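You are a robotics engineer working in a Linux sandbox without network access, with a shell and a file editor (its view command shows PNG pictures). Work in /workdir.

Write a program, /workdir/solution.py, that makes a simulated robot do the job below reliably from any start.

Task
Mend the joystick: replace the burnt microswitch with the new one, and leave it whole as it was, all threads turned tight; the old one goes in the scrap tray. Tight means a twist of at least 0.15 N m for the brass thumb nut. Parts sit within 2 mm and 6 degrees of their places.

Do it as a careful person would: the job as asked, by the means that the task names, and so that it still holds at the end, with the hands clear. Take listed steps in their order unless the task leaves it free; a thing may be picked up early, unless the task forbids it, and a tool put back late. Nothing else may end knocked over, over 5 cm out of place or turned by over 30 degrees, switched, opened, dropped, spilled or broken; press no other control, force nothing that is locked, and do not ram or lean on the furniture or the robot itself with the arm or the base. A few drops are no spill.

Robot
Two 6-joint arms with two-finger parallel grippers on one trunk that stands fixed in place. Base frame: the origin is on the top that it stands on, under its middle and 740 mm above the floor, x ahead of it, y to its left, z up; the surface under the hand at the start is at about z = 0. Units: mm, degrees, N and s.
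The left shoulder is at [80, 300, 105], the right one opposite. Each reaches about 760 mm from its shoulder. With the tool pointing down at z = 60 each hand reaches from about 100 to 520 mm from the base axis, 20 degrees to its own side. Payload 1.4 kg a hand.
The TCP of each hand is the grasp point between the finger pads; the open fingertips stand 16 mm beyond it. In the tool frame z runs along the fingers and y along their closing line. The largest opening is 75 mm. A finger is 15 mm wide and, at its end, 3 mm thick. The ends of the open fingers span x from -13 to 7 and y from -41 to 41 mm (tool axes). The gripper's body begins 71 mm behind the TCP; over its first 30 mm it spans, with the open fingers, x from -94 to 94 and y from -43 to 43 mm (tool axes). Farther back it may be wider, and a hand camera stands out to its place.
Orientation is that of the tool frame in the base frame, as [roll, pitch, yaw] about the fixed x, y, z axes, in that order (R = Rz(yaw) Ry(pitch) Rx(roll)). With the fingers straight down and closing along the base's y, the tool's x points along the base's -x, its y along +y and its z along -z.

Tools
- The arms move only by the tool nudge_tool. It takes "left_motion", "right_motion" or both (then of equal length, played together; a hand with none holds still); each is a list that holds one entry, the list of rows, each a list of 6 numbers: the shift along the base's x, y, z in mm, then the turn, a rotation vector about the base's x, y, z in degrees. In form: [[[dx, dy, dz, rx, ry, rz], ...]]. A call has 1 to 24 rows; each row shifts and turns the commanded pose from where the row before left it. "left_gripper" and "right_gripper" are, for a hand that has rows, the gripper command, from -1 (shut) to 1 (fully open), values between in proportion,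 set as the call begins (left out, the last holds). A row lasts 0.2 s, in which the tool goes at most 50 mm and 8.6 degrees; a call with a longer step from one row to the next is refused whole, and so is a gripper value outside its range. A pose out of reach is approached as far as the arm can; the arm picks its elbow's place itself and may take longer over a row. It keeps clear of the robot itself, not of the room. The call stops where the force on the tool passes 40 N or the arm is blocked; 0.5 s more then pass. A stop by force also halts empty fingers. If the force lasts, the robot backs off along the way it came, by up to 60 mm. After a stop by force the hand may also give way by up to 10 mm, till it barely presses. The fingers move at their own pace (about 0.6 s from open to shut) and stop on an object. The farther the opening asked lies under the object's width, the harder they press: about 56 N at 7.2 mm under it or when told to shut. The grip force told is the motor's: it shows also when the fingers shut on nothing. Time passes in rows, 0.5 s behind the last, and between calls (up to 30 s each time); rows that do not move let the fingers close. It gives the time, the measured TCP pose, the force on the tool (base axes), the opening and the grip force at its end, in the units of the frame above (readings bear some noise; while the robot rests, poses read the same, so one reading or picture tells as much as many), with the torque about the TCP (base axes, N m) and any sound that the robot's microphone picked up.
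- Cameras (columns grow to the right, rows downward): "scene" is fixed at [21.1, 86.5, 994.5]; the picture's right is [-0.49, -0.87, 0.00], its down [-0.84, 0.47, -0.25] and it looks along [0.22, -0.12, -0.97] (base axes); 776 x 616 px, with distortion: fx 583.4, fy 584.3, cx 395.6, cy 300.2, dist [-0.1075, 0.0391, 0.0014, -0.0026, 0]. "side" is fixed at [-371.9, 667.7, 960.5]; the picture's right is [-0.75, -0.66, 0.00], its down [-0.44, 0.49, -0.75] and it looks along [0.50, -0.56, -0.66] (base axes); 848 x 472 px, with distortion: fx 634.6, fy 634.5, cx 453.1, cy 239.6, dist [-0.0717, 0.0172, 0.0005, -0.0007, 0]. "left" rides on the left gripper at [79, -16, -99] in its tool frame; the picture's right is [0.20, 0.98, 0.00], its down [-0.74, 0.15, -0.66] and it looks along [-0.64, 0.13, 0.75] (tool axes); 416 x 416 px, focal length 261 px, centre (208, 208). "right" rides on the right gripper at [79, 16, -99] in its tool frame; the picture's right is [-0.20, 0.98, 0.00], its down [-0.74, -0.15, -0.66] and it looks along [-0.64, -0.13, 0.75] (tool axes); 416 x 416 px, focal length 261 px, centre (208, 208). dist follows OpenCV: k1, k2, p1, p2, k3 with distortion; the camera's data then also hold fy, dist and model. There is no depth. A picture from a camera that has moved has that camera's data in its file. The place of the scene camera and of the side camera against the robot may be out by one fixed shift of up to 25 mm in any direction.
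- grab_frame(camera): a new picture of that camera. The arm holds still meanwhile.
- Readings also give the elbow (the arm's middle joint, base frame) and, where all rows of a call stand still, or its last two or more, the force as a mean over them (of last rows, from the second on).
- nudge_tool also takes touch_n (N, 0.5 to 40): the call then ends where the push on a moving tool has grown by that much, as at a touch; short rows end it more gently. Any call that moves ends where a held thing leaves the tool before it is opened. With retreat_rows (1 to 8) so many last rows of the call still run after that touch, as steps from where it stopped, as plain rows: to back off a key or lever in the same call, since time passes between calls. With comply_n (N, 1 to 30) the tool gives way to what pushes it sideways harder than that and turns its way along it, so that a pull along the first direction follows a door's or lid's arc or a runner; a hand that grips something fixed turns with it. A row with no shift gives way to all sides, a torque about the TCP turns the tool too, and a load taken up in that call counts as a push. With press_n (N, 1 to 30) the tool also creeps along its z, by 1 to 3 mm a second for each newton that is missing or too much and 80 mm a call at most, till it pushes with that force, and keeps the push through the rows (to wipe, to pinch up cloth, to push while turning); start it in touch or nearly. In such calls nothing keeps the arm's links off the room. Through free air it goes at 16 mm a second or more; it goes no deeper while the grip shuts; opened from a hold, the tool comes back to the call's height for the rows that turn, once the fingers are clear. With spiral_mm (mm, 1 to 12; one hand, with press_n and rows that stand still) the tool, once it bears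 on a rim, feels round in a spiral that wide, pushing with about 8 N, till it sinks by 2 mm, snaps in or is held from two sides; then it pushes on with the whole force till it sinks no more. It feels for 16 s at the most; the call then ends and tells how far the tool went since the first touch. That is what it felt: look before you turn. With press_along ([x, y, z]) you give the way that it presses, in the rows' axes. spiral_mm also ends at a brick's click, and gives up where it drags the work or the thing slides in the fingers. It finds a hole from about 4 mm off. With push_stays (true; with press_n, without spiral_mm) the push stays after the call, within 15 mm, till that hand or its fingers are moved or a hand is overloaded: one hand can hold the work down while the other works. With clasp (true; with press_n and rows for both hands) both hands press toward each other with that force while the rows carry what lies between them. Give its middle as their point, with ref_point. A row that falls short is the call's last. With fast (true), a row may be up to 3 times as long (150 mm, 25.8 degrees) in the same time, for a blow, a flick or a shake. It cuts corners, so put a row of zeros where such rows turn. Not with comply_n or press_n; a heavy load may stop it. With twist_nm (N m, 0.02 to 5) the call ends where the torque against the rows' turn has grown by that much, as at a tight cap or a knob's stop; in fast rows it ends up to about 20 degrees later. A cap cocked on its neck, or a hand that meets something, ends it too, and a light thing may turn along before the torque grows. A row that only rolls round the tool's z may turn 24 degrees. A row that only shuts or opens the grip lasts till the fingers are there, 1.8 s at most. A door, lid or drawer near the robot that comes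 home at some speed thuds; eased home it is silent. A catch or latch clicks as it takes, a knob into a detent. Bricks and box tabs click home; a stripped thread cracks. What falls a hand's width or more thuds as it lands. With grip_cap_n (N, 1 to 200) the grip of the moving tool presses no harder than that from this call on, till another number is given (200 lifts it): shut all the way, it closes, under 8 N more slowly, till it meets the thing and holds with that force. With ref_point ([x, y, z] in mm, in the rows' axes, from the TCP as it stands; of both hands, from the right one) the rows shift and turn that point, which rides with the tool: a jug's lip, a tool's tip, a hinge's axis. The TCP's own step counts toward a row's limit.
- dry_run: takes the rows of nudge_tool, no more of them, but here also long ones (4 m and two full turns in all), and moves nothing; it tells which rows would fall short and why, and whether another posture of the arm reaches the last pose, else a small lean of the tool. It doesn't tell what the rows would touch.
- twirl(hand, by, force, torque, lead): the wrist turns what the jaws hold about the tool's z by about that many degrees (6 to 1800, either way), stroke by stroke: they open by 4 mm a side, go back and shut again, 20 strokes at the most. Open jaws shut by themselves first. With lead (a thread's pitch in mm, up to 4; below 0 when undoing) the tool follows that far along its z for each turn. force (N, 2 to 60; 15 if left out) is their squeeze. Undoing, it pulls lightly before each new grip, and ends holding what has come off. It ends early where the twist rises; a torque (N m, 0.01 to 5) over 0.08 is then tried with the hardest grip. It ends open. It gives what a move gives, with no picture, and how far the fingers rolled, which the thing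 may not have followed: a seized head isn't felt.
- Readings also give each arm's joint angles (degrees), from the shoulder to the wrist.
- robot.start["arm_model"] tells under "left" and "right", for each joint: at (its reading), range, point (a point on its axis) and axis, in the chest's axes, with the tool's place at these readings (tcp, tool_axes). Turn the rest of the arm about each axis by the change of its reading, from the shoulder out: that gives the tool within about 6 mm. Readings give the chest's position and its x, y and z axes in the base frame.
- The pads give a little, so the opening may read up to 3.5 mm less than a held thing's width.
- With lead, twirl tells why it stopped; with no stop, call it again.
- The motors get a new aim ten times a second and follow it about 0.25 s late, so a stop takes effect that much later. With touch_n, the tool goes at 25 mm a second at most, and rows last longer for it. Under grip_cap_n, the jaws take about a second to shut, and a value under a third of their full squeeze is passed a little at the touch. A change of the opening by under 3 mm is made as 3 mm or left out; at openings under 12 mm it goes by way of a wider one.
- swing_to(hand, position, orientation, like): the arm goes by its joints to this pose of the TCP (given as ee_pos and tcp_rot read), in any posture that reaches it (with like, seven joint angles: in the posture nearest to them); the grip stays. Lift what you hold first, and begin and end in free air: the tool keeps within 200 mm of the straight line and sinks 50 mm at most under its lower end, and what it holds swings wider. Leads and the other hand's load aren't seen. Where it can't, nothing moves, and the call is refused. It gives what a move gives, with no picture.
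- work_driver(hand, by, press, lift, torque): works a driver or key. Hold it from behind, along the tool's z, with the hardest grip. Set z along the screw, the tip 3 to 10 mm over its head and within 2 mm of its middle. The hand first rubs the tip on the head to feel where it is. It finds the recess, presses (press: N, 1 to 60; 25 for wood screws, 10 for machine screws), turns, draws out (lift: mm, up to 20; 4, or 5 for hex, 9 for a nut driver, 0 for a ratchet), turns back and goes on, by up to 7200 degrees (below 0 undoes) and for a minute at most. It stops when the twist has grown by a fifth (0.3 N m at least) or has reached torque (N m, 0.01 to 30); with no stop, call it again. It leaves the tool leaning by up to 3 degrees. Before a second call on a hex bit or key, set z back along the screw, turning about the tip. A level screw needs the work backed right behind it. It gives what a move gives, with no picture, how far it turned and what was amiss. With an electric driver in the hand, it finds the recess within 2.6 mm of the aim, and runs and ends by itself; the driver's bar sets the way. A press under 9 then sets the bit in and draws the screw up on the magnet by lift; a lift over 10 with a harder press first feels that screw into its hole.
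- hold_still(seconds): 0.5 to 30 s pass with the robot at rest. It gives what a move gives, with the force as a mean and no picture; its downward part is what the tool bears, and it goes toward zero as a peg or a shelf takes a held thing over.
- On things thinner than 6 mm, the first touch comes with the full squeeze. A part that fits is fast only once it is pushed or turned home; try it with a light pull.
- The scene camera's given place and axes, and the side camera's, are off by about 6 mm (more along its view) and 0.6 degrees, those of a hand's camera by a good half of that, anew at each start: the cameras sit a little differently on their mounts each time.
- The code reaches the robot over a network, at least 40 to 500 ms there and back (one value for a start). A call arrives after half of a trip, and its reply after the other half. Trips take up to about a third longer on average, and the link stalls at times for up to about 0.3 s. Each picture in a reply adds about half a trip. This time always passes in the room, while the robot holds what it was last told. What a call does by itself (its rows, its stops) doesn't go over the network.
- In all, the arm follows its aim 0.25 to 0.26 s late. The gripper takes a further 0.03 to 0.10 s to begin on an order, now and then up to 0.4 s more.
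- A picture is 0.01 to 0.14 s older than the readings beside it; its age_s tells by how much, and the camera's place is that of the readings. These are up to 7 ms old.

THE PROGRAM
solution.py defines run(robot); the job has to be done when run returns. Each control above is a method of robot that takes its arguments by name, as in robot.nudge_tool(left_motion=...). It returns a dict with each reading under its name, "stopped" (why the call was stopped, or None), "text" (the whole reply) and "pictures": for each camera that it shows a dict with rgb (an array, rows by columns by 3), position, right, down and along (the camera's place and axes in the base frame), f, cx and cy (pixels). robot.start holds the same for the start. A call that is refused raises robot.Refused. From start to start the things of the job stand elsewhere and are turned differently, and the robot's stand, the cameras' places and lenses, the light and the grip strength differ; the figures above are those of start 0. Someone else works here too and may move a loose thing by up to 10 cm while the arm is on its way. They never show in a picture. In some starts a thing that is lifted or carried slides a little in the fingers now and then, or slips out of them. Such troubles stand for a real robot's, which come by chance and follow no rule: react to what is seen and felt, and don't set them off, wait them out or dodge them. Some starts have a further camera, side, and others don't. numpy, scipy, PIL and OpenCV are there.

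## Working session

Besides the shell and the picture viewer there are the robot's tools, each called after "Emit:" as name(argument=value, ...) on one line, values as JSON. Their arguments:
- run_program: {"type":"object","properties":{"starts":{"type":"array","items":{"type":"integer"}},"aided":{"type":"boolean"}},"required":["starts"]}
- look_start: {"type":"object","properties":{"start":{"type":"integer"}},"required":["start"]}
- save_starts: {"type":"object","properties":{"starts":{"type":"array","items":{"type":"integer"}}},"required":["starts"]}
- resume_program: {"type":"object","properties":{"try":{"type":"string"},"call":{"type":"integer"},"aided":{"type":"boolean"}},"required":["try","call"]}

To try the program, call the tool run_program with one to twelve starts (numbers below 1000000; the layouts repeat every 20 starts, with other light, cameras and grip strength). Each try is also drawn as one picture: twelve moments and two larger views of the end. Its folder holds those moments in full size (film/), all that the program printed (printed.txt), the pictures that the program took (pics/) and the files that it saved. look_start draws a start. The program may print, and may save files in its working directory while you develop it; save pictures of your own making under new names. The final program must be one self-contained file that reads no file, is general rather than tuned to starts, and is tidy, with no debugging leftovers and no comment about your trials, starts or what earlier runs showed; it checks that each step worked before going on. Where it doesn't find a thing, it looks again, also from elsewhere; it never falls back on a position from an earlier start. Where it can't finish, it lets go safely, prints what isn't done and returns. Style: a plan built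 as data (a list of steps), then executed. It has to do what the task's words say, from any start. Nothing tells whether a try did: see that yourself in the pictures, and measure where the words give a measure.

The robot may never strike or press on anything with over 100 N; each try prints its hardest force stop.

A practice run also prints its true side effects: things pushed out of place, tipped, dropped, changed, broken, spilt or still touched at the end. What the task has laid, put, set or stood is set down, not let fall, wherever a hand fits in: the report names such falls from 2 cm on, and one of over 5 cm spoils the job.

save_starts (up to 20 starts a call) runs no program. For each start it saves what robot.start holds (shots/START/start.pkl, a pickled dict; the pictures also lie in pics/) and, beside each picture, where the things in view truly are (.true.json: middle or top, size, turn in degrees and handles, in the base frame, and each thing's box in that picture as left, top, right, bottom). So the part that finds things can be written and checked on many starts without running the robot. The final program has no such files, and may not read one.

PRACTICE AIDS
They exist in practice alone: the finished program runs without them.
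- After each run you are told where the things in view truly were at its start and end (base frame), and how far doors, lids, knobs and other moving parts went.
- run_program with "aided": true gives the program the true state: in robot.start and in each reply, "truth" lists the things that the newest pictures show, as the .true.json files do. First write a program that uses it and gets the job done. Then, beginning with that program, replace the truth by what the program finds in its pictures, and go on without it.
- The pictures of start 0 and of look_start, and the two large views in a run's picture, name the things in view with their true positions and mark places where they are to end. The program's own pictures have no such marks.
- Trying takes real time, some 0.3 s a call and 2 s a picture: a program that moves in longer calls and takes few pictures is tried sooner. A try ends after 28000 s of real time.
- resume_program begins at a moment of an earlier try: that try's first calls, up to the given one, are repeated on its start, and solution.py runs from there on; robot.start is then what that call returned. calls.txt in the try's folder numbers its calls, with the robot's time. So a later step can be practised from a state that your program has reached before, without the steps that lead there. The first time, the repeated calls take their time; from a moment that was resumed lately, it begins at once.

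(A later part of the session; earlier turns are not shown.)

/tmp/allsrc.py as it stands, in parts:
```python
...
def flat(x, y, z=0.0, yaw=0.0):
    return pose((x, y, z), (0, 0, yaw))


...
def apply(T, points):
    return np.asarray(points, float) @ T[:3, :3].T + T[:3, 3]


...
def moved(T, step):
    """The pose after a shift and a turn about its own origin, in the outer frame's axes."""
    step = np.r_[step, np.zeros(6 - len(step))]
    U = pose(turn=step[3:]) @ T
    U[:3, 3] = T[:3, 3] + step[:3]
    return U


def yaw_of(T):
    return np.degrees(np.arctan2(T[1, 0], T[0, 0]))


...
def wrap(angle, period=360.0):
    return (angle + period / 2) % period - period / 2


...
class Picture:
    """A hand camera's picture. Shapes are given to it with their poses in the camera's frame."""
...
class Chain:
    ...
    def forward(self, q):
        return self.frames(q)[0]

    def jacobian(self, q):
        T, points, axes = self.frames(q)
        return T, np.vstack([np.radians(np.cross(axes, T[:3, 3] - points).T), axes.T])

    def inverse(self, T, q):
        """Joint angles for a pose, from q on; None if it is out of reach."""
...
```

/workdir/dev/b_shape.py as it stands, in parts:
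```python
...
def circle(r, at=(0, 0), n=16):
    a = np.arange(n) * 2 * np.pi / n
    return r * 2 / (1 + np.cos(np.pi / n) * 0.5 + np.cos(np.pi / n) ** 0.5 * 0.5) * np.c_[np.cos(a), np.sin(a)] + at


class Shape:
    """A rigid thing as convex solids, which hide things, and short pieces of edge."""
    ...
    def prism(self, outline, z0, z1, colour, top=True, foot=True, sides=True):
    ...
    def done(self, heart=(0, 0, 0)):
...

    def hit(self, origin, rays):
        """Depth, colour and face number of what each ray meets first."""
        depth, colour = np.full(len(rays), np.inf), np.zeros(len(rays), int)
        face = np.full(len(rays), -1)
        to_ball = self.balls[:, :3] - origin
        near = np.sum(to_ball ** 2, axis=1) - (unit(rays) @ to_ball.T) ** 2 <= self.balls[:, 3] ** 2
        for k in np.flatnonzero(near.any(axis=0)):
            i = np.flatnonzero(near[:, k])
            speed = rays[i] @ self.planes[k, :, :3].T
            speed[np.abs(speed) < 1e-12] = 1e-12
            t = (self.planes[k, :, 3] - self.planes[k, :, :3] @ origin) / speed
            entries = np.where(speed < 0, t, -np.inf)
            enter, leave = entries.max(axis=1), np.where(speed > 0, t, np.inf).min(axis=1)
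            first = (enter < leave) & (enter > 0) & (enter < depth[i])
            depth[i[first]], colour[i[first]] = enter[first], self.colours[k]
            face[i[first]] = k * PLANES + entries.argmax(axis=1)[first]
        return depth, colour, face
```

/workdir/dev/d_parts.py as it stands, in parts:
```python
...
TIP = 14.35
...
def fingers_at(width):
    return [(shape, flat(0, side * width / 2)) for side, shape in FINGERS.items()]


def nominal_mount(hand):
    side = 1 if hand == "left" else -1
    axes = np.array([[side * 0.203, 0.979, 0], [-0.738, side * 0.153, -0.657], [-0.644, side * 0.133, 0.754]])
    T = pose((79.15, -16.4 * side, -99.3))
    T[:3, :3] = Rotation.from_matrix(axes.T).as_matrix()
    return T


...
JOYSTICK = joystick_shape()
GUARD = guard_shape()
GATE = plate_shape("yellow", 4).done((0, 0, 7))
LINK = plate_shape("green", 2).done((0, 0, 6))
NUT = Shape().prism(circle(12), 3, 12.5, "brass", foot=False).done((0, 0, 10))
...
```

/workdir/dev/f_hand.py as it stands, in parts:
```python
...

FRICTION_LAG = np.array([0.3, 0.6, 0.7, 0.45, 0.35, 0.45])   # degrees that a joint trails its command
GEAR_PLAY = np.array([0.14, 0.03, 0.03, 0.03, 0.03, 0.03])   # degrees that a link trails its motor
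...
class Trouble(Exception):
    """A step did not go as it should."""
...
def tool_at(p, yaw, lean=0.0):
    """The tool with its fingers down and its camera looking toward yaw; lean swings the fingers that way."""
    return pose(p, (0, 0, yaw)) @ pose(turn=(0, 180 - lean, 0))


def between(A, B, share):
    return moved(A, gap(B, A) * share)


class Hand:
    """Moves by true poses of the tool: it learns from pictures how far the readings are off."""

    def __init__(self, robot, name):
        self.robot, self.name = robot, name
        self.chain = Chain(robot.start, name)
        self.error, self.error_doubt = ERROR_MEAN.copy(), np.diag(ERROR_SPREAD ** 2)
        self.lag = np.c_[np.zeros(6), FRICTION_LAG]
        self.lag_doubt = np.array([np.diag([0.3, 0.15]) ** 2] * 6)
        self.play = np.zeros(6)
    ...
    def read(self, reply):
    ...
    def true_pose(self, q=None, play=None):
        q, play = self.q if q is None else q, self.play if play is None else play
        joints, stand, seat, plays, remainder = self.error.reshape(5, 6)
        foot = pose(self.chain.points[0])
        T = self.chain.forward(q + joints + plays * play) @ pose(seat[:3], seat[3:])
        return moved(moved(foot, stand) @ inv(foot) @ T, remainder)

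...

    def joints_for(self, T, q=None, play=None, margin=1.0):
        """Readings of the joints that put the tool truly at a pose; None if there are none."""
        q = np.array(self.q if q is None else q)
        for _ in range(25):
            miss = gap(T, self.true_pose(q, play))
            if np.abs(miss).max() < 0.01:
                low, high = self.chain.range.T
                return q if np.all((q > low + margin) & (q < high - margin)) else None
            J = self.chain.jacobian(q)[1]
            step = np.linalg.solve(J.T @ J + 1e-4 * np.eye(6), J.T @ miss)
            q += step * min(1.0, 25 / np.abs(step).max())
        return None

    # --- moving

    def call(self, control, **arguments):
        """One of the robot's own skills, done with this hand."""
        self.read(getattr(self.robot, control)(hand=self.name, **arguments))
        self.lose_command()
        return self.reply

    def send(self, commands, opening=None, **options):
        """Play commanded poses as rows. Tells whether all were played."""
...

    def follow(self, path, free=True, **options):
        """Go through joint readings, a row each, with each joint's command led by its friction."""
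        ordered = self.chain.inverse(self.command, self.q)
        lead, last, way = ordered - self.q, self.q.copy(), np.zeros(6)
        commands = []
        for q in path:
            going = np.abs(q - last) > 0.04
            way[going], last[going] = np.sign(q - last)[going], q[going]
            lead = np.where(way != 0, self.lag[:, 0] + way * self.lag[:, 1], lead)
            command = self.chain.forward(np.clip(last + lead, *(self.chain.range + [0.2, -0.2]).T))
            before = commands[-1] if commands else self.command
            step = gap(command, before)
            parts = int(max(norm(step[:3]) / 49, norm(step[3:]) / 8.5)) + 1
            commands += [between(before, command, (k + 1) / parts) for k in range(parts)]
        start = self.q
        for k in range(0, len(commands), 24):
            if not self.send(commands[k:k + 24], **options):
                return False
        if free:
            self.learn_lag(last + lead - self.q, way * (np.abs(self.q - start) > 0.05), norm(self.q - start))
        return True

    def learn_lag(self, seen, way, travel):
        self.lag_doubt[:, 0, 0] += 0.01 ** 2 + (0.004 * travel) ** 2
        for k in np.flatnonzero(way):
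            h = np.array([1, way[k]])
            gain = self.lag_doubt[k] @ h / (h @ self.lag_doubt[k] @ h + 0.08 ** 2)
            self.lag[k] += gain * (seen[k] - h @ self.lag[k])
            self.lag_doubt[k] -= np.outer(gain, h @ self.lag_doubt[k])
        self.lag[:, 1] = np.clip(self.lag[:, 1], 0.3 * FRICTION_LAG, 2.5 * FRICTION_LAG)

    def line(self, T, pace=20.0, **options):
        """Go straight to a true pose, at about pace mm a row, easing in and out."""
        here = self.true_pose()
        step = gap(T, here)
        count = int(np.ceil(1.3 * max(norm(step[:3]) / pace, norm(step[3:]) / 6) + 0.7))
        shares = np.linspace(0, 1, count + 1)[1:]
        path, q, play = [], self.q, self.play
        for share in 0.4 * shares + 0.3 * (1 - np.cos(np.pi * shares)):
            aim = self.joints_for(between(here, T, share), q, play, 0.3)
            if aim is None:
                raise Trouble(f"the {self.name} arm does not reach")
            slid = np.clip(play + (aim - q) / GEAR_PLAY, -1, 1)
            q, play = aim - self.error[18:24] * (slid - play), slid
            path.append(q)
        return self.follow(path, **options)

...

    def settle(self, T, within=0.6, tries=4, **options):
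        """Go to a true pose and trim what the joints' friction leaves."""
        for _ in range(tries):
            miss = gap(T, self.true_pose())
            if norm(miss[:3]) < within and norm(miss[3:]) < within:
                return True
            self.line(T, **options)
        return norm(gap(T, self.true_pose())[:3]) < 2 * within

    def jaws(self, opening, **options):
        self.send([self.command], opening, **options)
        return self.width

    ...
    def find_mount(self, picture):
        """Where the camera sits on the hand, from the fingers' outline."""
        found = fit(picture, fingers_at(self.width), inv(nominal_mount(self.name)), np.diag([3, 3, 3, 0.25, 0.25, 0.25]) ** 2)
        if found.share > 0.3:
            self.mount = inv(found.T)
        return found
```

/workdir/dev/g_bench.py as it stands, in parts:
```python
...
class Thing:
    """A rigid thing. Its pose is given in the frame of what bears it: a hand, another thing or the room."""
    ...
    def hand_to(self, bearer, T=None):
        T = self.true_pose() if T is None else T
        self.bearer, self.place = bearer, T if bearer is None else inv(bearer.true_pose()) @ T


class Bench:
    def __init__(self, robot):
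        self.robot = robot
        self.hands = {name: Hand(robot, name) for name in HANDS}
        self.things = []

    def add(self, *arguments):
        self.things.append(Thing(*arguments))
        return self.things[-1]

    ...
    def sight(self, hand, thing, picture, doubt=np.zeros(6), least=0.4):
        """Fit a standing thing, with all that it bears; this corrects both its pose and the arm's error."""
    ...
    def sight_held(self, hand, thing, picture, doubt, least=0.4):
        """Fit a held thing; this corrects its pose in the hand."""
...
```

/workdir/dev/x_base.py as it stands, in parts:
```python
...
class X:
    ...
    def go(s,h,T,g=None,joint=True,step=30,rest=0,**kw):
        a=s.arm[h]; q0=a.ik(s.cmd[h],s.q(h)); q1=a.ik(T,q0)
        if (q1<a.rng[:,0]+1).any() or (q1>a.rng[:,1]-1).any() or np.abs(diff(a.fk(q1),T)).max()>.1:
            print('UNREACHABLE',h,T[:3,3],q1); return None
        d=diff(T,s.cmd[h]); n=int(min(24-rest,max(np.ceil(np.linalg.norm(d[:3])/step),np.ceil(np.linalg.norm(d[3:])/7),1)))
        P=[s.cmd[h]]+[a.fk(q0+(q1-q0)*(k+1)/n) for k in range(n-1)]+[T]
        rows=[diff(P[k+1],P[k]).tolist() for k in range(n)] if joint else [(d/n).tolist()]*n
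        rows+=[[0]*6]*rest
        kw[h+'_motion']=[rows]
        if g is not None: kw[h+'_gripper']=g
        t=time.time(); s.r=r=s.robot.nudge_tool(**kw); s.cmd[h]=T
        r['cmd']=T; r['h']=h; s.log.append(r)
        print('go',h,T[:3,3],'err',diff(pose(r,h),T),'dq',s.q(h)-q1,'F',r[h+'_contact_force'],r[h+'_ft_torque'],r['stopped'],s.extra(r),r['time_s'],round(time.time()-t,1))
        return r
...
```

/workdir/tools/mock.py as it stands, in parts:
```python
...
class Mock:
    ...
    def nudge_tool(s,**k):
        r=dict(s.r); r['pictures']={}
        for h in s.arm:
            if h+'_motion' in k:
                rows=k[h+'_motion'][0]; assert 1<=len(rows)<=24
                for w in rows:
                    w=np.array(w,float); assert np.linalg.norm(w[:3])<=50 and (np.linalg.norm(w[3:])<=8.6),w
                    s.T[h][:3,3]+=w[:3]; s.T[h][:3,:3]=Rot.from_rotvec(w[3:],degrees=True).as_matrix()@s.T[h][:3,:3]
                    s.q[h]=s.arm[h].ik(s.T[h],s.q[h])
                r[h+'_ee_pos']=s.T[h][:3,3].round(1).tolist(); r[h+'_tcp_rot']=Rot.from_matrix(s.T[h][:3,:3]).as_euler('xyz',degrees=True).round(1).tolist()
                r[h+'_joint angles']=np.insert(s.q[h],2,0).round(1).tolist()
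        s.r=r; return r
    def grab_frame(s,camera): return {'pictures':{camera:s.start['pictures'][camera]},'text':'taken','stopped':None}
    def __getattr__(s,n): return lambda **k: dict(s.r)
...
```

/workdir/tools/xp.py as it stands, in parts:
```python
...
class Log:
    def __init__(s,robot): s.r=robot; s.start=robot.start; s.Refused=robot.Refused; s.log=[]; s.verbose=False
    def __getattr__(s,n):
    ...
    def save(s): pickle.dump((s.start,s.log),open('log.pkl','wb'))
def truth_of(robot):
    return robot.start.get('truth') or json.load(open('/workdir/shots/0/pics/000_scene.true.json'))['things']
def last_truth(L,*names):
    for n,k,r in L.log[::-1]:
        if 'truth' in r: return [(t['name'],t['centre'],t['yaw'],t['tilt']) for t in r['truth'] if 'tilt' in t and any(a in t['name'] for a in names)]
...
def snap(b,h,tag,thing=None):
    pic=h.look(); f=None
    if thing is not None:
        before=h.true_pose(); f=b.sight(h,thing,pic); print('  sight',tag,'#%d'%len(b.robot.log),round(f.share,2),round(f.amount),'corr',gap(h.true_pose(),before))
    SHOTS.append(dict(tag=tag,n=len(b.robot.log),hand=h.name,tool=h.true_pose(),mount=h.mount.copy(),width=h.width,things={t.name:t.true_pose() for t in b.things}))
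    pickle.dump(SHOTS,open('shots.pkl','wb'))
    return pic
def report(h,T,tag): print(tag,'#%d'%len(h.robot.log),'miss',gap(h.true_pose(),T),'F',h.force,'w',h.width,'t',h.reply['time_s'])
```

View /workdir/runs/006_start0/film.png

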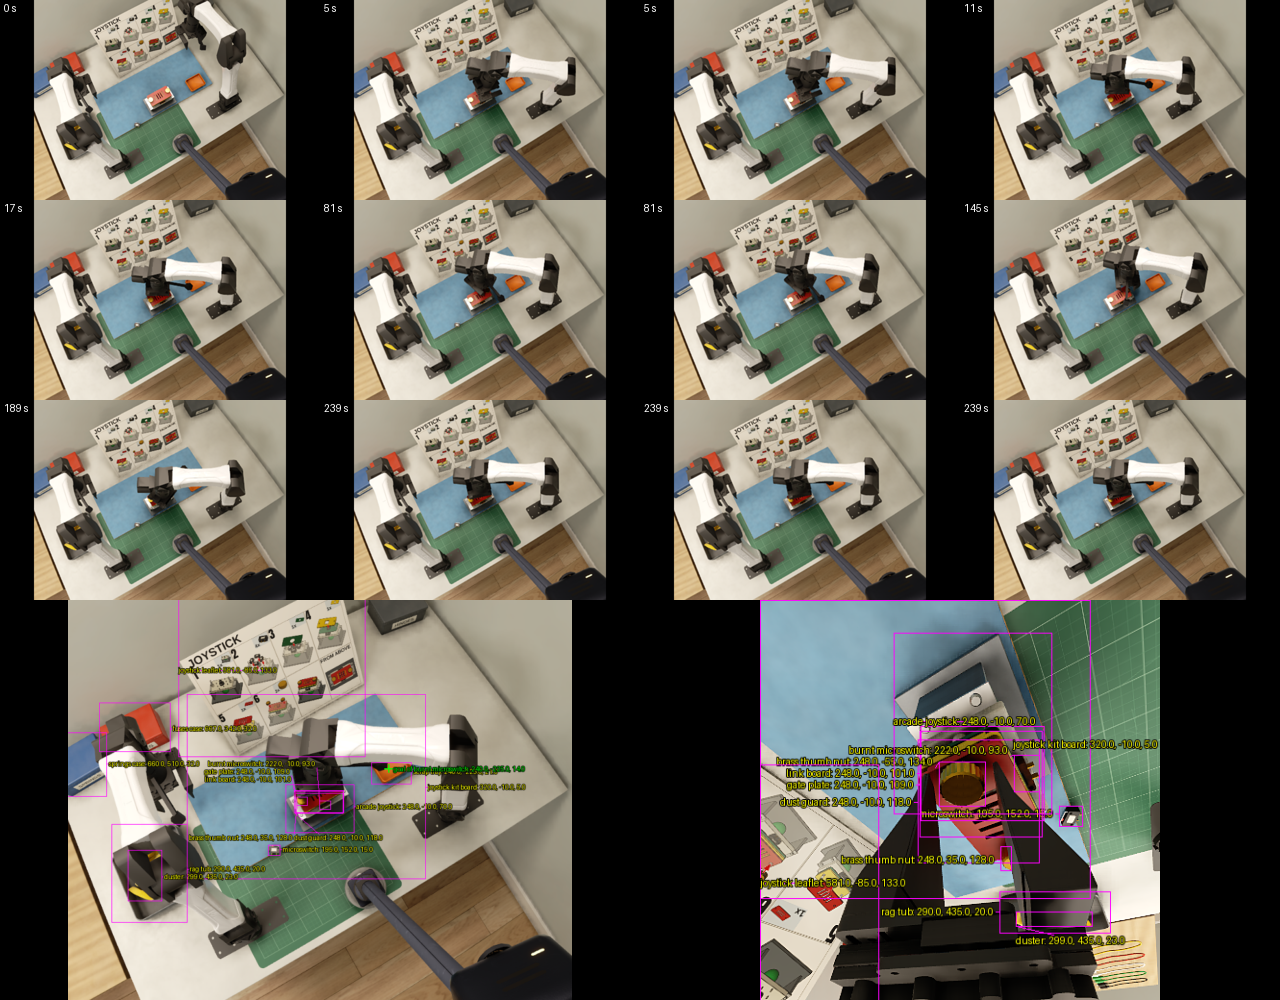

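```bash
cd /workdir; python3 - <<'EOF'
s=open('/workdir/dev/f_hand.py').read()
a=s.index('    def joints_for('); b=s.index('    # --- moving')
s=s[:a]+'''    def joints_for(self, T, q=None, play=None, give=0.2, margin=1.2):
        """Readings of the joints that put the tool truly at a pose, its axes within give degrees; else None."""
        if q is None:
            out = T[:2, 3] - self.chain.points[0, :2]
            bearing = np.degrees(np.arctan2(out[1], out[0]))
            q = [bearing, 20, 85, 60, 90, wrap(bearing - heading(T))]
        low, high = (self.chain.range + [margin, -margin]).T
        q, weights = np.clip(q, low, high), np.array([1, 1, 1, 0.1, 0.1, 0.1])
        for _ in range(25):
            miss = gap(T, self.true_pose(q, play))
            J = self.chain.jacobian(q)[1] * weights[:, None]
            for _ in range(3):
                step = np.linalg.solve(J.T @ J + 1e-5 * np.eye(6), J.T @ (miss * weights))
                blocked = ((q <= low) & (step < 0)) | ((q >= high) & (step > 0))
                if not blocked.any():
                    break
                J[:, blocked] = 0
            if np.abs(step).max() < 0.003:
                break
            q = np.clip(q + step * min(1.0, 25 / np.abs(step).max()), low, high)
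        return q if norm(miss[:3]) < 0.3 and norm(miss[3:]) < give else None

    def joints_along(self, poses, give):
        """Joint readings for one pose after another, with the gears' play taken up."""
        path, q, play = [], self.q, self.play
        for T in poses:
            aim = self.joints_for(T, q, play, give)
            if aim is None:
                raise Trouble(f"the {self.name} arm does not reach")
            slid = np.clip(play + (aim - q) / GEAR_PLAY, -1, 1)
            q, play = aim - self.error[18:24] * (slid - play), slid
            path.append(q)
        return path

'''+s[b:]
s=s.replace('''def between(A''','''def heading(T):
    """The way that the tool's camera looks, seen from above."""
    return np.degrees(np.arctan2(T[1, 1], T[0, 1])) - 90


def eased(count):
    """Shares of a way for that many rows, with a soft start and end."""
    shares = np.linspace(0, 1, count + 1)[1:]
    return 0.5 * shares + 0.25 * (1 - np.cos(np.pi * shares))


def between(A''')
a=s.index('    def follow('); b=s.index('    def learn_lag')
s=s[:a]+'''    def follow(self, path, free=True, wait=0, **options):
        """Go through joint readings, a row each, with each joint's command led by its friction."""
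        lead, last, way = self.chain.inverse(self.command, self.q) - self.q, self.q.copy(), np.zeros(6)
        longest = 3 if options.get("fast") else 1
        commands = [self.command] * wait
        for q in path:
            going = np.abs(q - last) > 0.04
            way[going], last[going] = np.sign(q - last)[going], q[going]
            lead = np.where(way != 0, self.lag[:, 0] + way * self.lag[:, 1], lead)
            command = self.chain.forward(np.clip(last + lead, *(self.chain.range + [0.3, -0.3]).T))
            before = commands[-1] if commands else self.command
            step = gap(command, before)
            parts = int(max(norm(step[:3]) / 49, norm(step[3:]) / 8.5) / longest) + 1
            commands += [between(before, command, (k + 1) / parts) for k in range(parts)]
        start = self.q
        for k in range(0, len(commands), 24):
            if not self.send(commands[k:k + 24], **options):
                return False
        if free:
            self.learn_lag(last + lead - self.q, way * (np.abs(self.q - start) > 0.05), norm(self.q - start))
        return True

'''+s[b:]
a=s.index('    def line('); b=s.index('    def settle')
s=s[:a]+'''    def line(self, T, pace=20.0, give=4.0, **options):
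        """Go straight to a true pose, at about pace mm a row."""
        here = self.true_pose()
        step = gap(T, here)
        count = int(np.ceil(1.3 * max(norm(step[:3]) / pace, norm(step[3:]) / 6) + 0.7))
        return self.follow(self.joints_along([between(here, T, share) for share in eased(count)], give), **options)

    def sweep(self, way, **options):
        """Go through joint readings without a halt."""
        way = np.array([self.q, *way])
        lengths = [0.0]
        for a, b in zip(way, way[1:]):
            step = gap(self.chain.forward(a), self.chain.forward(b))
            lengths.append(lengths[-1] + max(norm(step[:3]) / 36, norm(step[3:]) / 6.4, np.abs(a - b).max() / 8, 1e-3))
        reached = eased(int(lengths[-1] * 1.05) + 2) * lengths[-1]
        return self.follow(np.array([np.interp(reached, lengths, column) for column in way.T]).T, **options)

'''+s[b:]
s=s.replace("FRICTION_LAG = np.array([0.3, 0.6, 0.7, 0.45, 0.35, 0.45])","FRICTION_LAG = np.array([0.2, 0.45, 0.42, 0.23, 0.2, 0.32])")
open('/workdir/dev/f_hand.py','w').write(s)

s=open('/workdir/dev/b_shape.py').read()
s=s.replace('''    def hit(self''','''    def distance(self, points):
        """No point is nearer to it than this."""
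        rough = norm(points[:, None] - self.balls[:, :3], axis=2).min(axis=0) - self.balls[:, 3]
        planes = self.planes[rough < 30]
        if not len(planes):
            return 30.0
        return (planes[..., :3] @ points.T - planes[..., 3:]).max(axis=1).min()

    def hit(self''')
open('/workdir/dev/b_shape.py','w').write(s)

s=open('/workdir/dev/d_parts.py').read()
s=s.replace('''def nominal_mount''','''def block(*spans):
    """Points on the faces of a box."""
    grid = np.stack(np.meshgrid(*(np.linspace(a, b, int((b - a) / 22) + 2) for a, b in spans)), axis=-1).reshape(-1, 3)
    return grid[np.any((grid == grid.min(axis=0)) | (grid == grid.max(axis=0)), axis=1)]


HAND_BODY = np.vstack([block((-82, 36), (-48, 48), (-130, -70)), block((50, 100), (-38, 38), (-130, -78)),
                       block((-95, 5), (-42, 42), (-260, -150))])


def hand_hull(width):
    return np.vstack([HAND_BODY, *(apply(T, np.vstack([s.mid[::2], *s.corners])) for s, T in fingers_at(width))])


def nominal_mount''')
s=s.replace('''BOARD = ''','''STAND = (Shape().prism(circle(26, n=8), 0, 900, "any").prism(circle(52, n=8), 0, 25, "any")
         .prism(circle(55, (60, 300), 8), 0, 150, "any").prism(circle(55, (60, -300), 8), 0, 150, "any").done())
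BOARD = ''')
open('/workdir/dev/d_parts.py','w').write(s)

s=open('/workdir/dev/g_bench.py').read()
s=s.replace('''        self.things = []
''','''        self.things = [Thing("robot's stand", STAND, np.eye(4))]
''')
s+='''
    def clearance(self, hand, T, opening, left_out=()):
        """How far the hand at this pose, with what it holds, stays from everything else."""
        points = np.vstack([hand_hull(opening), *(apply(t.place, t.shape.mid) for t in self.things if t.bearer is hand)])
        points = apply(T, points)
        standing = [t for t in self.things if t.place is not None and t.bearer is not hand and t not in left_out]
        return min(points[:, 2].min(), *(t.shape.distance(apply(inv(t.true_pose()), points)) for t in standing))

    def route(self, hand, goal, opening):
        """The lowest way of a few that keeps clear, as joint readings."""
        start, end = hand.true_pose(), hand.joints_for(goal, give=3)
        if end is None:
            raise Trouble(f"the {hand.name} arm does not reach")
        ends = [(T[:3, 3], self.clearance(hand, T, opening)) for T in (start, goal)]
        best = (-np.inf, None)
        for height in (0, 60, 90, 130, 175, 200, 230):
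            raised = [hand.joints_for(moved(T, (0, 0, height - T[2, 3])), q, give=35)
                      for T, q in ((start, hand.q), (goal, end)) if T[2, 3] < height]
            if any(q is None for q in raised):
                continue
            way, spare = [hand.q, *raised, end], np.inf
            for a, b in zip(way, way[1:]):
                for q in np.linspace(a, b, int(np.abs(b - a)[:4].max() / 2.5 + np.abs(b - a)[5] / 12) + 3)[1:]:
                    T = hand.true_pose(q)
                    need = min(14, *(room - 2 + 0.25 * norm(T[:3, 3] - p) for p, room in ends))
                    spare = min(spare, self.clearance(hand, T, opening) - need)
                    if spare < best[0]:
                        break
            if spare >= 0:
                return way[1:]
            best = max(best, (spare, way[1:]), key=lambda pair: pair[0])
        if best[0] < -8:
            raise Trouble(f"no clear way for the {hand.name} arm")
        return best[1]

    def travel(self, hand, goal, opening=None):
        way = self.route(hand, goal, max(hand.width, opening or 0))
        if not hand.sweep(way, opening=opening):
            hand.line(goal)
'''
open('/workdir/dev/g_bench.py','w').write(s)
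EOF
cat >> tools/xp.py <<'EOF'
def keep(b,tag):
    r=b.robot; b.robot=None
    for h in b.hands.values(): h.robot=None
    st=dict(hands={n:{k:v for k,v in h.__dict__.items() if k not in('chain','robot','held')} for n,h in b.hands.items()},
            things={t.name:(t.place,t.bearer and t.bearer.name) for t in b.things},start=getattr(r,'first',r.start))
    pickle.dump(st,open(f'state_{tag}.pkl','wb')); b.robot=r
    for h in b.hands.values(): h.robot=r
    print('KEPT',tag,'call',len(r.log))
def restore(b,st):
    by={**b.hands,**{t.name:t for t in b.things}}
    for n,h in b.hands.items(): h.__dict__.update(st['hands'][n])
    for t in b.things:
        if t.name in st['things']: t.place=st['things'][t.name][0]; t.bearer=by.get(st['things'][t.name][1])
EOF
cat > tools/x2.py <<'EOF'
def make(L):
    b=Bench(L); tr=truth_of(L); c=[t['centre'] for t in tr if t['name']=='dust guard'][0]
    joy=b.add('joy',JOYSTICK,flat(c[0],c[1])); b.add('board',BOARD,flat(c[0]+72,c[1]))
    b.add('link',LINK,flat(0,0,97.6),joy); b.add('gate',GATE,flat(0,0,104.6),joy); b.add('guard',GUARD,flat(0,0,113.6),joy)
    for k in (1,-1): b.add('nut%d'%k,NUT,flat(0,45*k,121.6),joy)
    for h in b.hands.values(): h.find_mount(Picture(L.start['pictures'][h.name]))
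    return b,{t.name:t for t in b.things}
def roll_range(h,p):
    out=p[:2]-h.chain.points[0,:2]; bear=np.degrees(np.arctan2(out[1],out[0])); ends=[]
    for s in (-1,1):
        for a in range(130,60,-3):
            if h.joints_for(tool_at(p,bear+s*a),give=.3,margin=4) is not None: break
        ends.append(bear+s*a)
    return ends
def stroke(h,p,y0,y1,z0,z1,opening,tail=(),**k):
    sh=eased(int(abs(y1-y0)/19)+1)
    P=[tool_at((p[0],p[1],z0+(z1-z0)*s),y0+(y1-y0)*s) for s in sh]+[tool_at((p[0],p[1],z1+d),y1) for d in tail]
    return h.follow(h.joints_along(P,4),wait=1,opening=opening,fast=True,**k)
def unscrew(b,h,nut,joy):
    p=nut.true_pose()[:3,3]+(0,0,17.5); lo,hi=roll_range(h,p); print('range',lo,hi)
    b.travel(h,tool_at(p+(0,0,22),(lo+hi)/2-60,5),42); snap(b,h,'n0',joy)
    A=tool_at(p+(0,0,17),lo); b.travel(h,A); snap(b,h,'n1',joy); h.settle(A,1.5)
    A=tool_at(p,lo); h.line(A,5); report(h,A,'down'); snap(b,h,'n2',joy); h.settle(A,1.)
    z=p[2]; rise=(hi-lo)/360*1.0
    for k in range(14):
        stroke(h,p,lo,hi,z,z+rise,21,tail=(2,4),free=False); z+=rise
        A=tool_at((p[0],p[1],z),hi); report(h,A,'turned'); print('   grip',h.reply[h.name+'_gripper_force'],h.reply[h.name+'_ft_torque'])
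        up=h.true_pose()[2,3]-z
        if k%3==0 or k>8: snap(b,h,'t',joy); print(last_truth(b.robot,'nut'))
        if up>2.8 and k>7:
            h.line(moved(A,(0,0,9)),3,free=False); report(h,A,'pull')
            if h.true_pose()[2,3]-z>6.5: break
        nut.place[2,3]+=rise
        stroke(h,p,hi,lo,z,z,40); A=tool_at((p[0],p[1],z),lo); report(h,A,'back')
        if k%3==1: snap(b,h,'b',joy); report(h,A,'seen')
    nut.hand_to(h,flat(*h.true_pose()[:2,3],h.true_pose()[2,3]-17.5))
    h.line(moved(h.true_pose(),(0,0,10)),5,give=10); pic=snap(b,h,'off',joy); print(last_truth(b.robot,'nut'))
    f=b.sight_held(h,nut,pic,(1.5,1.5,1.5,2,2,0)); print('held',f.share,nut.place[:3,3],nut.true_pose()[:3,3])
def put(b,h,t,T,opening,hover=12):
    A=T@inv(t.place); b.travel(h,moved(A,(0,0,hover))); pic=snap(b,h,'put0')
    h.line(moved(A,(0,0,2)),4); report(h,A,'near')
    h.line(moved(A,(0,0,-3)),1.5,free=False); report(h,A,'set'); snap(b,h,'put1'); print(last_truth(b.robot,t.name[:3]))
    t.hand_to(None,T); h.line(A,free=False); h.jaws(opening); h.line(moved(A,(0,0,22)),8); pic=snap(b,h,'put2'); print(last_truth(b.robot,t.name[:3]))
    f=b.sight(h,t,pic,(3,3,0,0,0,2)); print('lies',f.share,t.place[:3,3],yaw_of(t.place))
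def take_plate(b,h,t,joy,yaw,lean):
    p=t.true_pose()[:3,3]+(0,0,5-2.5+TIP+6*np.sin(np.radians(lean))); A=tool_at(p,yaw,lean)
    b.travel(h,moved(A,(0,0,22)),75); snap(b,h,'p0',joy); h.settle(moved(A,(0,0,14)),1.5); h.line(A,4); report(h,A,'down'); snap(b,h,'p1',joy); h.settle(A,.7)
    h.jaws(52); report(h,A,'shut'); print('   grip',h.reply[h.name+'_gripper_force']); snap(b,h,'p2',joy); t.hand_to(h)
    T=h.true_pose()
    for z in (6,141-t.true_pose()[2,3]):
        B=moved(T,(0,0,z)); h.line(B,3); report(h,B,'lift'); pic=snap(b,h,'p3',joy); f=b.sight_held(h,t,pic,(1,2,1,2,1,1)); print('held',round(f.share,2),f.good and f.step,last_truth(b.robot,'link','gate','guard'))
EOF
cat > solution.py <<'EOF'
exec(open('/workdir/tools/xp.py').read()); exec(open('/workdir/tools/x2.py').read())
def run(robot):
    L=Log(robot)
    try: job(L)
    finally: L.save()
def job(L):
    b,T=make(L); joy=T['joy']; c=joy.place[:3,3]
    name='left' if c[1]>0 else 'right'; sg=1 if name=='left' else -1; h=b.hands[name]
    b.travel(h,tool_at((330,sg*270,170),-sg*20,20)); b.travel(h,tool_at(c+(0,sg*55,190),-sg*90,15)); snap(b,h,'A',joy)
    for k,spot in ((sg,(-20,sg*125)),(-sg,(30,sg*125))):
        nut=T['nut%d'%k]; unscrew(b,h,nut,joy); nut.hand_to(h,flat(*nut.true_pose()[:3,3],heading(h.true_pose())))
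        put(b,h,nut,flat(c[0]+spot[0],c[1]+spot[1],10,-sg*50),45)
    keep(b,'nuts')
    for n,spot in (('guard',(130,sg*240)),('gate',(130,sg*125)),('link',(20,sg*220))):
        take_plate(b,h,T[n],joy,-sg*90,10); put(b,h,T[n],flat(c[0]+spot[0],c[1]+spot[1],10),75); keep(b,n)
    for yaw,dx,dy in ((90,0,55),(60,0,30),(0,40,0),(130,0,30)):
        b.travel(h,tool_at(c+(dx,sg*dy,150),-sg*yaw,5)); snap(b,h,'open',joy)
    print(last_truth(L,'switch')); keep(b,'end')
EOF
sed -i "s/def grab_frame(s,camera): return/def grab_frame(s,camera): return/; s/assert np.linalg.norm(w\[:3\])<=50 and (np.linalg.norm(w\[3:\])<=8.6),w/m=3 if k.get('fast') else 1; assert np.linalg.norm(w[:3])<=50*m and (np.linalg.norm(w[3:])<=8.6*m),w/" tools/mock.py
time python3 tools/mock.py 2 2>&1 | tail -30
```

```text
None
back #73 miss [-1.66  0.87  0.03  0.05  0.05  0.25] F [-0.5  0.1  0. ] w 74.9 t 0.0
turned #74 miss [ 2.25 -0.55  3.35 -0.2   0.16 -0.18] F [-0.5  0.1  0. ] w 74.9 t 0.0
   grip 0.1 [-0.03, -0.02, -0.01]
back #75 miss [-1.76  0.97 -0.02 -0.03 -0.    0.25] F [-0.5  0.1  0. ] w 74.9 t 0.0
  sight b #76 0.0 1 corr [0. 0. 0. 0. 0. 0.]
seen #76 miss [-1.76  0.97 -0.02 -0.03 -0.    0.25] F [-0.5  0.1  0. ] w 74.9 t 0.0
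turned #77 miss [ 2.25 -0.55  3.38 -0.1   0.16 -0.18] F [-0.5  0.1  0. ] w 74.9 t 0.0
   grip 0.1 [-0.03, -0.02, -0.01]
pull #78 miss [ 0.22  0.24 10.2   0.07  0.02 -0.01] F [-0.5  0.1  0. ] w 74.9 t 0.0
  sight off #80 0.03 9 corr [0. 0. 0. 0. 0. 0.]
None
held 0.08240541109488335 [ 0.01  0.02 17.5 ] [248.36  35.71 147.14]
near #84 miss [ 0.08 -0.1   2.03 -0.07 -0.04  0.06] F [-0.5  0.1  0. ] w 74.9 t 0.0
set #85 miss [-0.13  0.17 -2.98  0.09  0.02  0.04] F [-0.5  0.1  0. ] w 74.9 t 0.0
None
None
lies 0.0031857667784927312 [ 278. -135.   10.] 50.0
Traceback (most recent call last):
  File "/workdir/tools/mock.py", line 27, in <module>
    runpy.run_path('/workdir/solution.py')['run'](Mock(int(sys.argv[1]) if len(sys.argv)>1 else 0))
    ~~~~~~~~~~~~~~~~~~~~~~~~~~~~~~~~~~~~~~~~~~~~~^^^^^^^^^^^^^^^^^^^^^^^^^^^^^^^^^^^^^^^^^^^^^^^^^^
  File "/workdir/solution.py", line 4, in run
    try: job(L)
         ~~~^^^
  File "/workdir/solution.py", line 13, in job
    keep(b,'nuts')
    ~~~~^^^^^^^^^^
  File "<string>", line 34, in keep
AttributeError: Can't get local object 'Log.__getattr__.<locals>.f'
real	0m4.534s
user	0m7.568s
sys	0m0.173s
```

```bash
cd /workdir; sed -i "s/s.r=robot; s.start=robot.start;/s.r=robot; s.first=s.start=robot.start;/" tools/xp.py; time python3 tools/mock.py 0 2>&1 | tail -8
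```

```text
lies 0.004556494287981144 [ 268. -230.   10.] 0.0
KEPT link call 153
  sight open #155 0.11 11 corr [0. 0. 0. 0. 0. 0.]
  sight open #157 0.06 8 corr [0. 0. 0. 0. 0. 0.]
  sight open #159 0.01 0 corr [0. 0. 0. 0. 0. 0.]
  sight open #161 0.05 8 corr [0. 0. 0. 0. 0. 0.]
None
KEPT end call 161
real	0m6.569s
user	0m11.628s
sys	0m0.174s
```

```bash
cd /workdir; sed -i "s/(('guard',(130,sg\*240)),('gate',(130,sg\*125)),('link',(20,sg\*220)))/(('guard',(158,sg*245)),('gate',(158,sg*125)),('link',(80,sg*210)))/" solution.py; python3 tools/mock.py 0 2>&1 | tail -2
```

```text
None
KEPT end call 157
```

Emit:
run_program(starts=[0,2], aided=true)

```text
start 0: the program crashed; ended at 148 s after 65 calls; force stops 1, the hardest at 44 N; side effects: lv lever was pushed out of place; lv nut0 is still touched; picture: runs/007_start0/film.png
truly, at the start (base frame, mm): microswitch middle [195.0, 153.0, 15.0], turned 58.0 degrees; link board middle [248.0, -10.0, 101.0], turned -90.0 degrees; gate plate middle [248.0, -10.0, 109.0], turned -90.0 degrees; dust guard middle [248.0, -10.0, 118.0], turned -90.0 degrees; brass thumb nut middle [248.0, 35.0, 128.0], turned -90.0 degrees; brass thumb nut middle [248.0, -55.0, 128.0], turned -90.0 degrees; burnt microswitch middle [222.0, -10.0, 93.0], turned 90.0 degrees; scrap tray top [240.0, -225.0, 14.0], turned -90.0 degrees; duster middle [299.0, 435.0, 23.0], its own corners [[287.0, 523.0, 25.0], [280.0, 437.0, 5.0], [260.0, 379.0, 10.0], [378.0, 436.0, 6.0]], 19% lying open; scrap tray middle [240.0, -225.0, 21.0], turned -90.0 degrees; rag tub middle [290.0, 435.0, 20.0], turned -90.0 degrees; joystick leaflet middle [581.0, -85.0, 133.0], turned -87.0 degrees; fuses case middle [667.0,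 342.0, 32.0], turned -92.0 degrees; joystick kit board middle [320.0, -10.0, 5.0], turned -90.0 degrees; arcade joystick middle [248.0, -10.0, 70.0], turned -90.0 degrees; springs case middle [660.0, 510.0, 32.0], turned -87.0 degrees
truly, at the end (base frame, mm): microswitch middle [196.0, 153.0, 15.0], turned 57.0 degrees; microswitch middle [242.0, 19.0, 96.0], turned -145.0 degrees; link board middle [228.0, 38.0, 110.0], turned -145.0 degrees; gate plate middle [229.0, 37.0, 117.0], turned -145.0 degrees; dust guard middle [231.0, 36.0, 126.0], turned -145.0 degrees; brass thumb nut middle [269.0, 60.0, 135.0], turned -145.0 degrees; brass thumb nut middle [239.0, -121.0, 17.0], turned -98.0 degrees; burnt microswitch middle [213.0, 61.0, 107.0], turned 35.0 degrees; scrap tray top [240.0, -224.0, 14.0], turned -90.0 degrees; arcade joystick middle [224.0, 43.0, 79.0], turned -145.0 degrees; joystick kit board middle [320.0, -9.0, 5.0], turned -90.0 degrees; duster middle [299.0, 435.0, 23.0], its own corners [[287.0, 523.0, 25.0], [280.0, 437.0, 5.0], [260.0, 379.0, 10.0], [378.0, 436.0, 6.0]], 19% lying open; rag tub middle [290.0, 435.0, 20.0], turned -90.0 degrees; fuses case middle [667.0, 342.0, 32.0], turned -92.0 degrees; scrap tray middle [240.0, -224.0, 21.0], turned -90.0 degrees; springs case middle [660.0, 510.0, 32.0], turned -87.0 degrees
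.6
turned #37 miss [ 1.26 -0.64  3.53 -0.8   0.12  0.29] F [-0.9 -0.3 -1.2] w 23.0 t 101.7
   grip 16.0 [0.01, -0.02, -0.02]
  sight t #38 0.71 258 corr [-0.06  0.13 -0.27  0.18  0.08  0.06]
[('brass thumb nut', [248.0, 35.0, 128.0], -90.0, 0), ('brass thumb nut', [248.0, -55.0, 138.0], 27.0, 0)]
pull #39 miss [ 0.21 -0.88 10.28 -0.52  0.11 -0.21] F [-0.5  0.1 -1.4] w 23.0 t 103.6
  sight off #41 0.73 278 corr [ 0.47 -0.4  -0.27 -0.1  -0.02 -0.13]
[('brass thumb nut', [248.0, 35.0, 128.0], -90.0, 0), ('brass thumb nut', [247.0, -56.0, 154.0], 26.0, 1)]
held 0.9104982933064021 [ 0.23  0.06 17.67] [248.38 -56.13 148.41]
   #44 nudge_tool {} stopped in row 11 (right hand): the force on the tool passed its limit at 44 N (the readings are from after the stop); the commanded pose is now the measured one ['stops so far: 1, the hardest at 44 N', 'stopped in row 11 (right hand): the force on the tool passed its limit at 44 N (the readings are from after the stop); the commanded pose is now the measured one'] 114.2
near #44 miss [ 2.65  8.69 44.7   5.39 -1.37 -0.04] F [-0.4 -1.2  2. ] w 23.0 t 114.2
set #46 miss [ 1.7   8.04 38.17  5.12 -1.67 -0.17] F [ -4.1 -13.1  33.7] w 23.0 t 124.3
[('brass thumb nut', [248.0, 35.0, 128.0], -90.0, 0), ('brass thumb nut', [234.0, -124.0, 60.0], -95.0, 7)]
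[('brass thumb nut', [248.0, 36.0, 128.0], -90.0, 0), ('brass thumb nut', [238.0, -121.0, 17.0], -98.0, 0)]
lies 0.1059254749267648 [ 228. -135.   10.] 50.0
range -60.30088026927088 175.69911973072914
  sight n0 #53 0.49 131 corr [ 0.22 -2.48 -2.47  0.61 -0.32 -0.92]
  sight n1 #55 0.05 13 corr [0. 0. 0. 0. 0. 0.]
down #60 miss [-2.08  2.61 12.53  1.62 -0.63  0.33] F [-8.8 -0.2  6. ] w 40.6 t 142.9
  sight n2 #61 0.08 21 corr [0. 0. 0. 0. 0. 0.]
Traceback (most recent call last):
  File "solution.py", line 4, in run
    try: job(L)
         ~~~^^^
  File "solution.py", line 11, in job
    nut=T['nut%d'%k]; unscrew(b,h,nut,joy); nut.hand_to(h,flat(*nut.true_pose()[:3,3],heading(h.true_pose())))
                      ~~~~~~~^^^^^^^^^^^^^
  File "<string>", line 26, in unscrew
  File "<string>", line 18, in stroke
  File "/tmp/allsrc.py", line 622, in joints_along
    raise Trouble(f"the {self.name} arm does not reach")
<run_path>.Trouble: the right arm does not reach

start 2: the program crashed; ended at 7 s after 5 calls; force stops 0; side effects: none; picture: runs/007_start2/film.png
truly, at the start (base frame, mm): microswitch middle [83.0, 101.0, 5.0], turned -78.0 degrees; link board middle [248.0, 90.0, 101.0], turned -90.0 degrees; gate plate middle [248.0, 90.0, 109.0], turned -90.0 degrees; dust guard middle [248.0, 90.0, 118.0], turned -90.0 degrees; brass thumb nut middle [248.0, 135.0, 128.0], turned -90.0 degrees; brass thumb nut middle [248.0, 45.0, 128.0], turned -90.0 degrees; burnt microswitch middle [222.0, 90.0, 93.0], turned 90.0 degrees; scrap tray top [240.0, -125.0, 14.0], turned -90.0 degrees; joystick kit board middle [320.0, 90.0, 5.0], turned -90.0 degrees; scrap tray middle [240.0, -125.0, 21.0], turned -90.0 degrees; arcade joystick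 middle [248.0, 90.0, 70.0], turned -90.0 degrees; duster middle [299.0, 535.0, 23.0], its own corners [[287.0, 623.0, 25.0], [280.0, 537.0, 5.0], [260.0, 479.0, 10.0], [378.0, 536.0, 6.0]], 19% lying open; rag tub middle [290.0, 535.0, 20.0], turned -90.0 degrees; hinges case middle [657.0, -415.0, 32.0], turned -95.0 degrees; fuses case middle [667.0, 442.0, 32.0], turned -92.0 degrees; joystick leaflet middle [580.0, 27.0, 133.0], turned -92.0 degrees
truly, at the end (base frame, mm): microswitch middle [83.0, 101.0, 5.0], turned -78.0 degrees; link board middle [248.0, 90.0, 101.0], turned -90.0 degrees; gate plate middle [248.0, 90.0, 109.0], turned -90.0 degrees; dust guard middle [248.0, 90.0, 118.0], turned -90.0 degrees; brass thumb nut middle [248.0, 135.0, 128.0], turned -90.0 degrees; brass thumb nut middle [248.0, 45.0, 128.0], turned -90.0 degrees; burnt microswitch middle [222.0, 90.0, 93.0], turned 90.0 degrees; scrap tray top [240.0, -125.0, 14.0], turned -90.0 degrees; arcade joystick middle [248.0, 90.0, 70.0], turned -90.0 degrees; joystick kit board middle [320.0, 90.0, 5.0], turned -90.0 degrees; scrap tray middle [240.0, -125.0, 21.0], turned -90.0 degrees; hinges case middle [657.0, -415.0, 32.0], turned -95.0 degrees; joystick leaflet middle [580.0, 27.0, 133.0], turned -92.0 degrees; duster middle [299.0, 535.0, 23.0], its own corners [[287.0, 623.0, 25.0], [280.0, 537.0, 5.0], [260.0, 479.0, 10.0], [378.0, 536.0, 6.0]], 19% lying open; rag tub middle [290.0, 535.0, 20.0], turned -90.0 degrees
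  sight A #3 0.8 229 corr [-0.77  4.24 -2.41  0.82 -0.04  0.54]
range -102.27211657043796 79.72788342956204
  sight n0 #5 0.71 259 corr [ 0.57 -0.96 -0.05 -0.09 -0.05 -0.16]
Traceback (most recent call last):
  File "solution.py", line 4, in run
    try: job(L)
         ~~~^^^
  File "solution.py", line 11, in job
    nut=T['nut%d'%k]; unscrew(b,h,nut,joy); nut.hand_to(h,flat(*nut.true_pose()[:3,3],heading(h.true_pose())))
                      ~~~~~~~^^^^^^^^^^^^^
  File "<string>", line 22, in unscrew
  File "/tmp/allsrc.py", line 828, in travel
    way = self.route(hand, goal, max(hand.width, opening or 0))
  File "/tmp/allsrc.py", line 804, in route
    raise Trouble(f"the {hand.name} arm does not reach")
<run_path>.Trouble: the left arm does not reach
```

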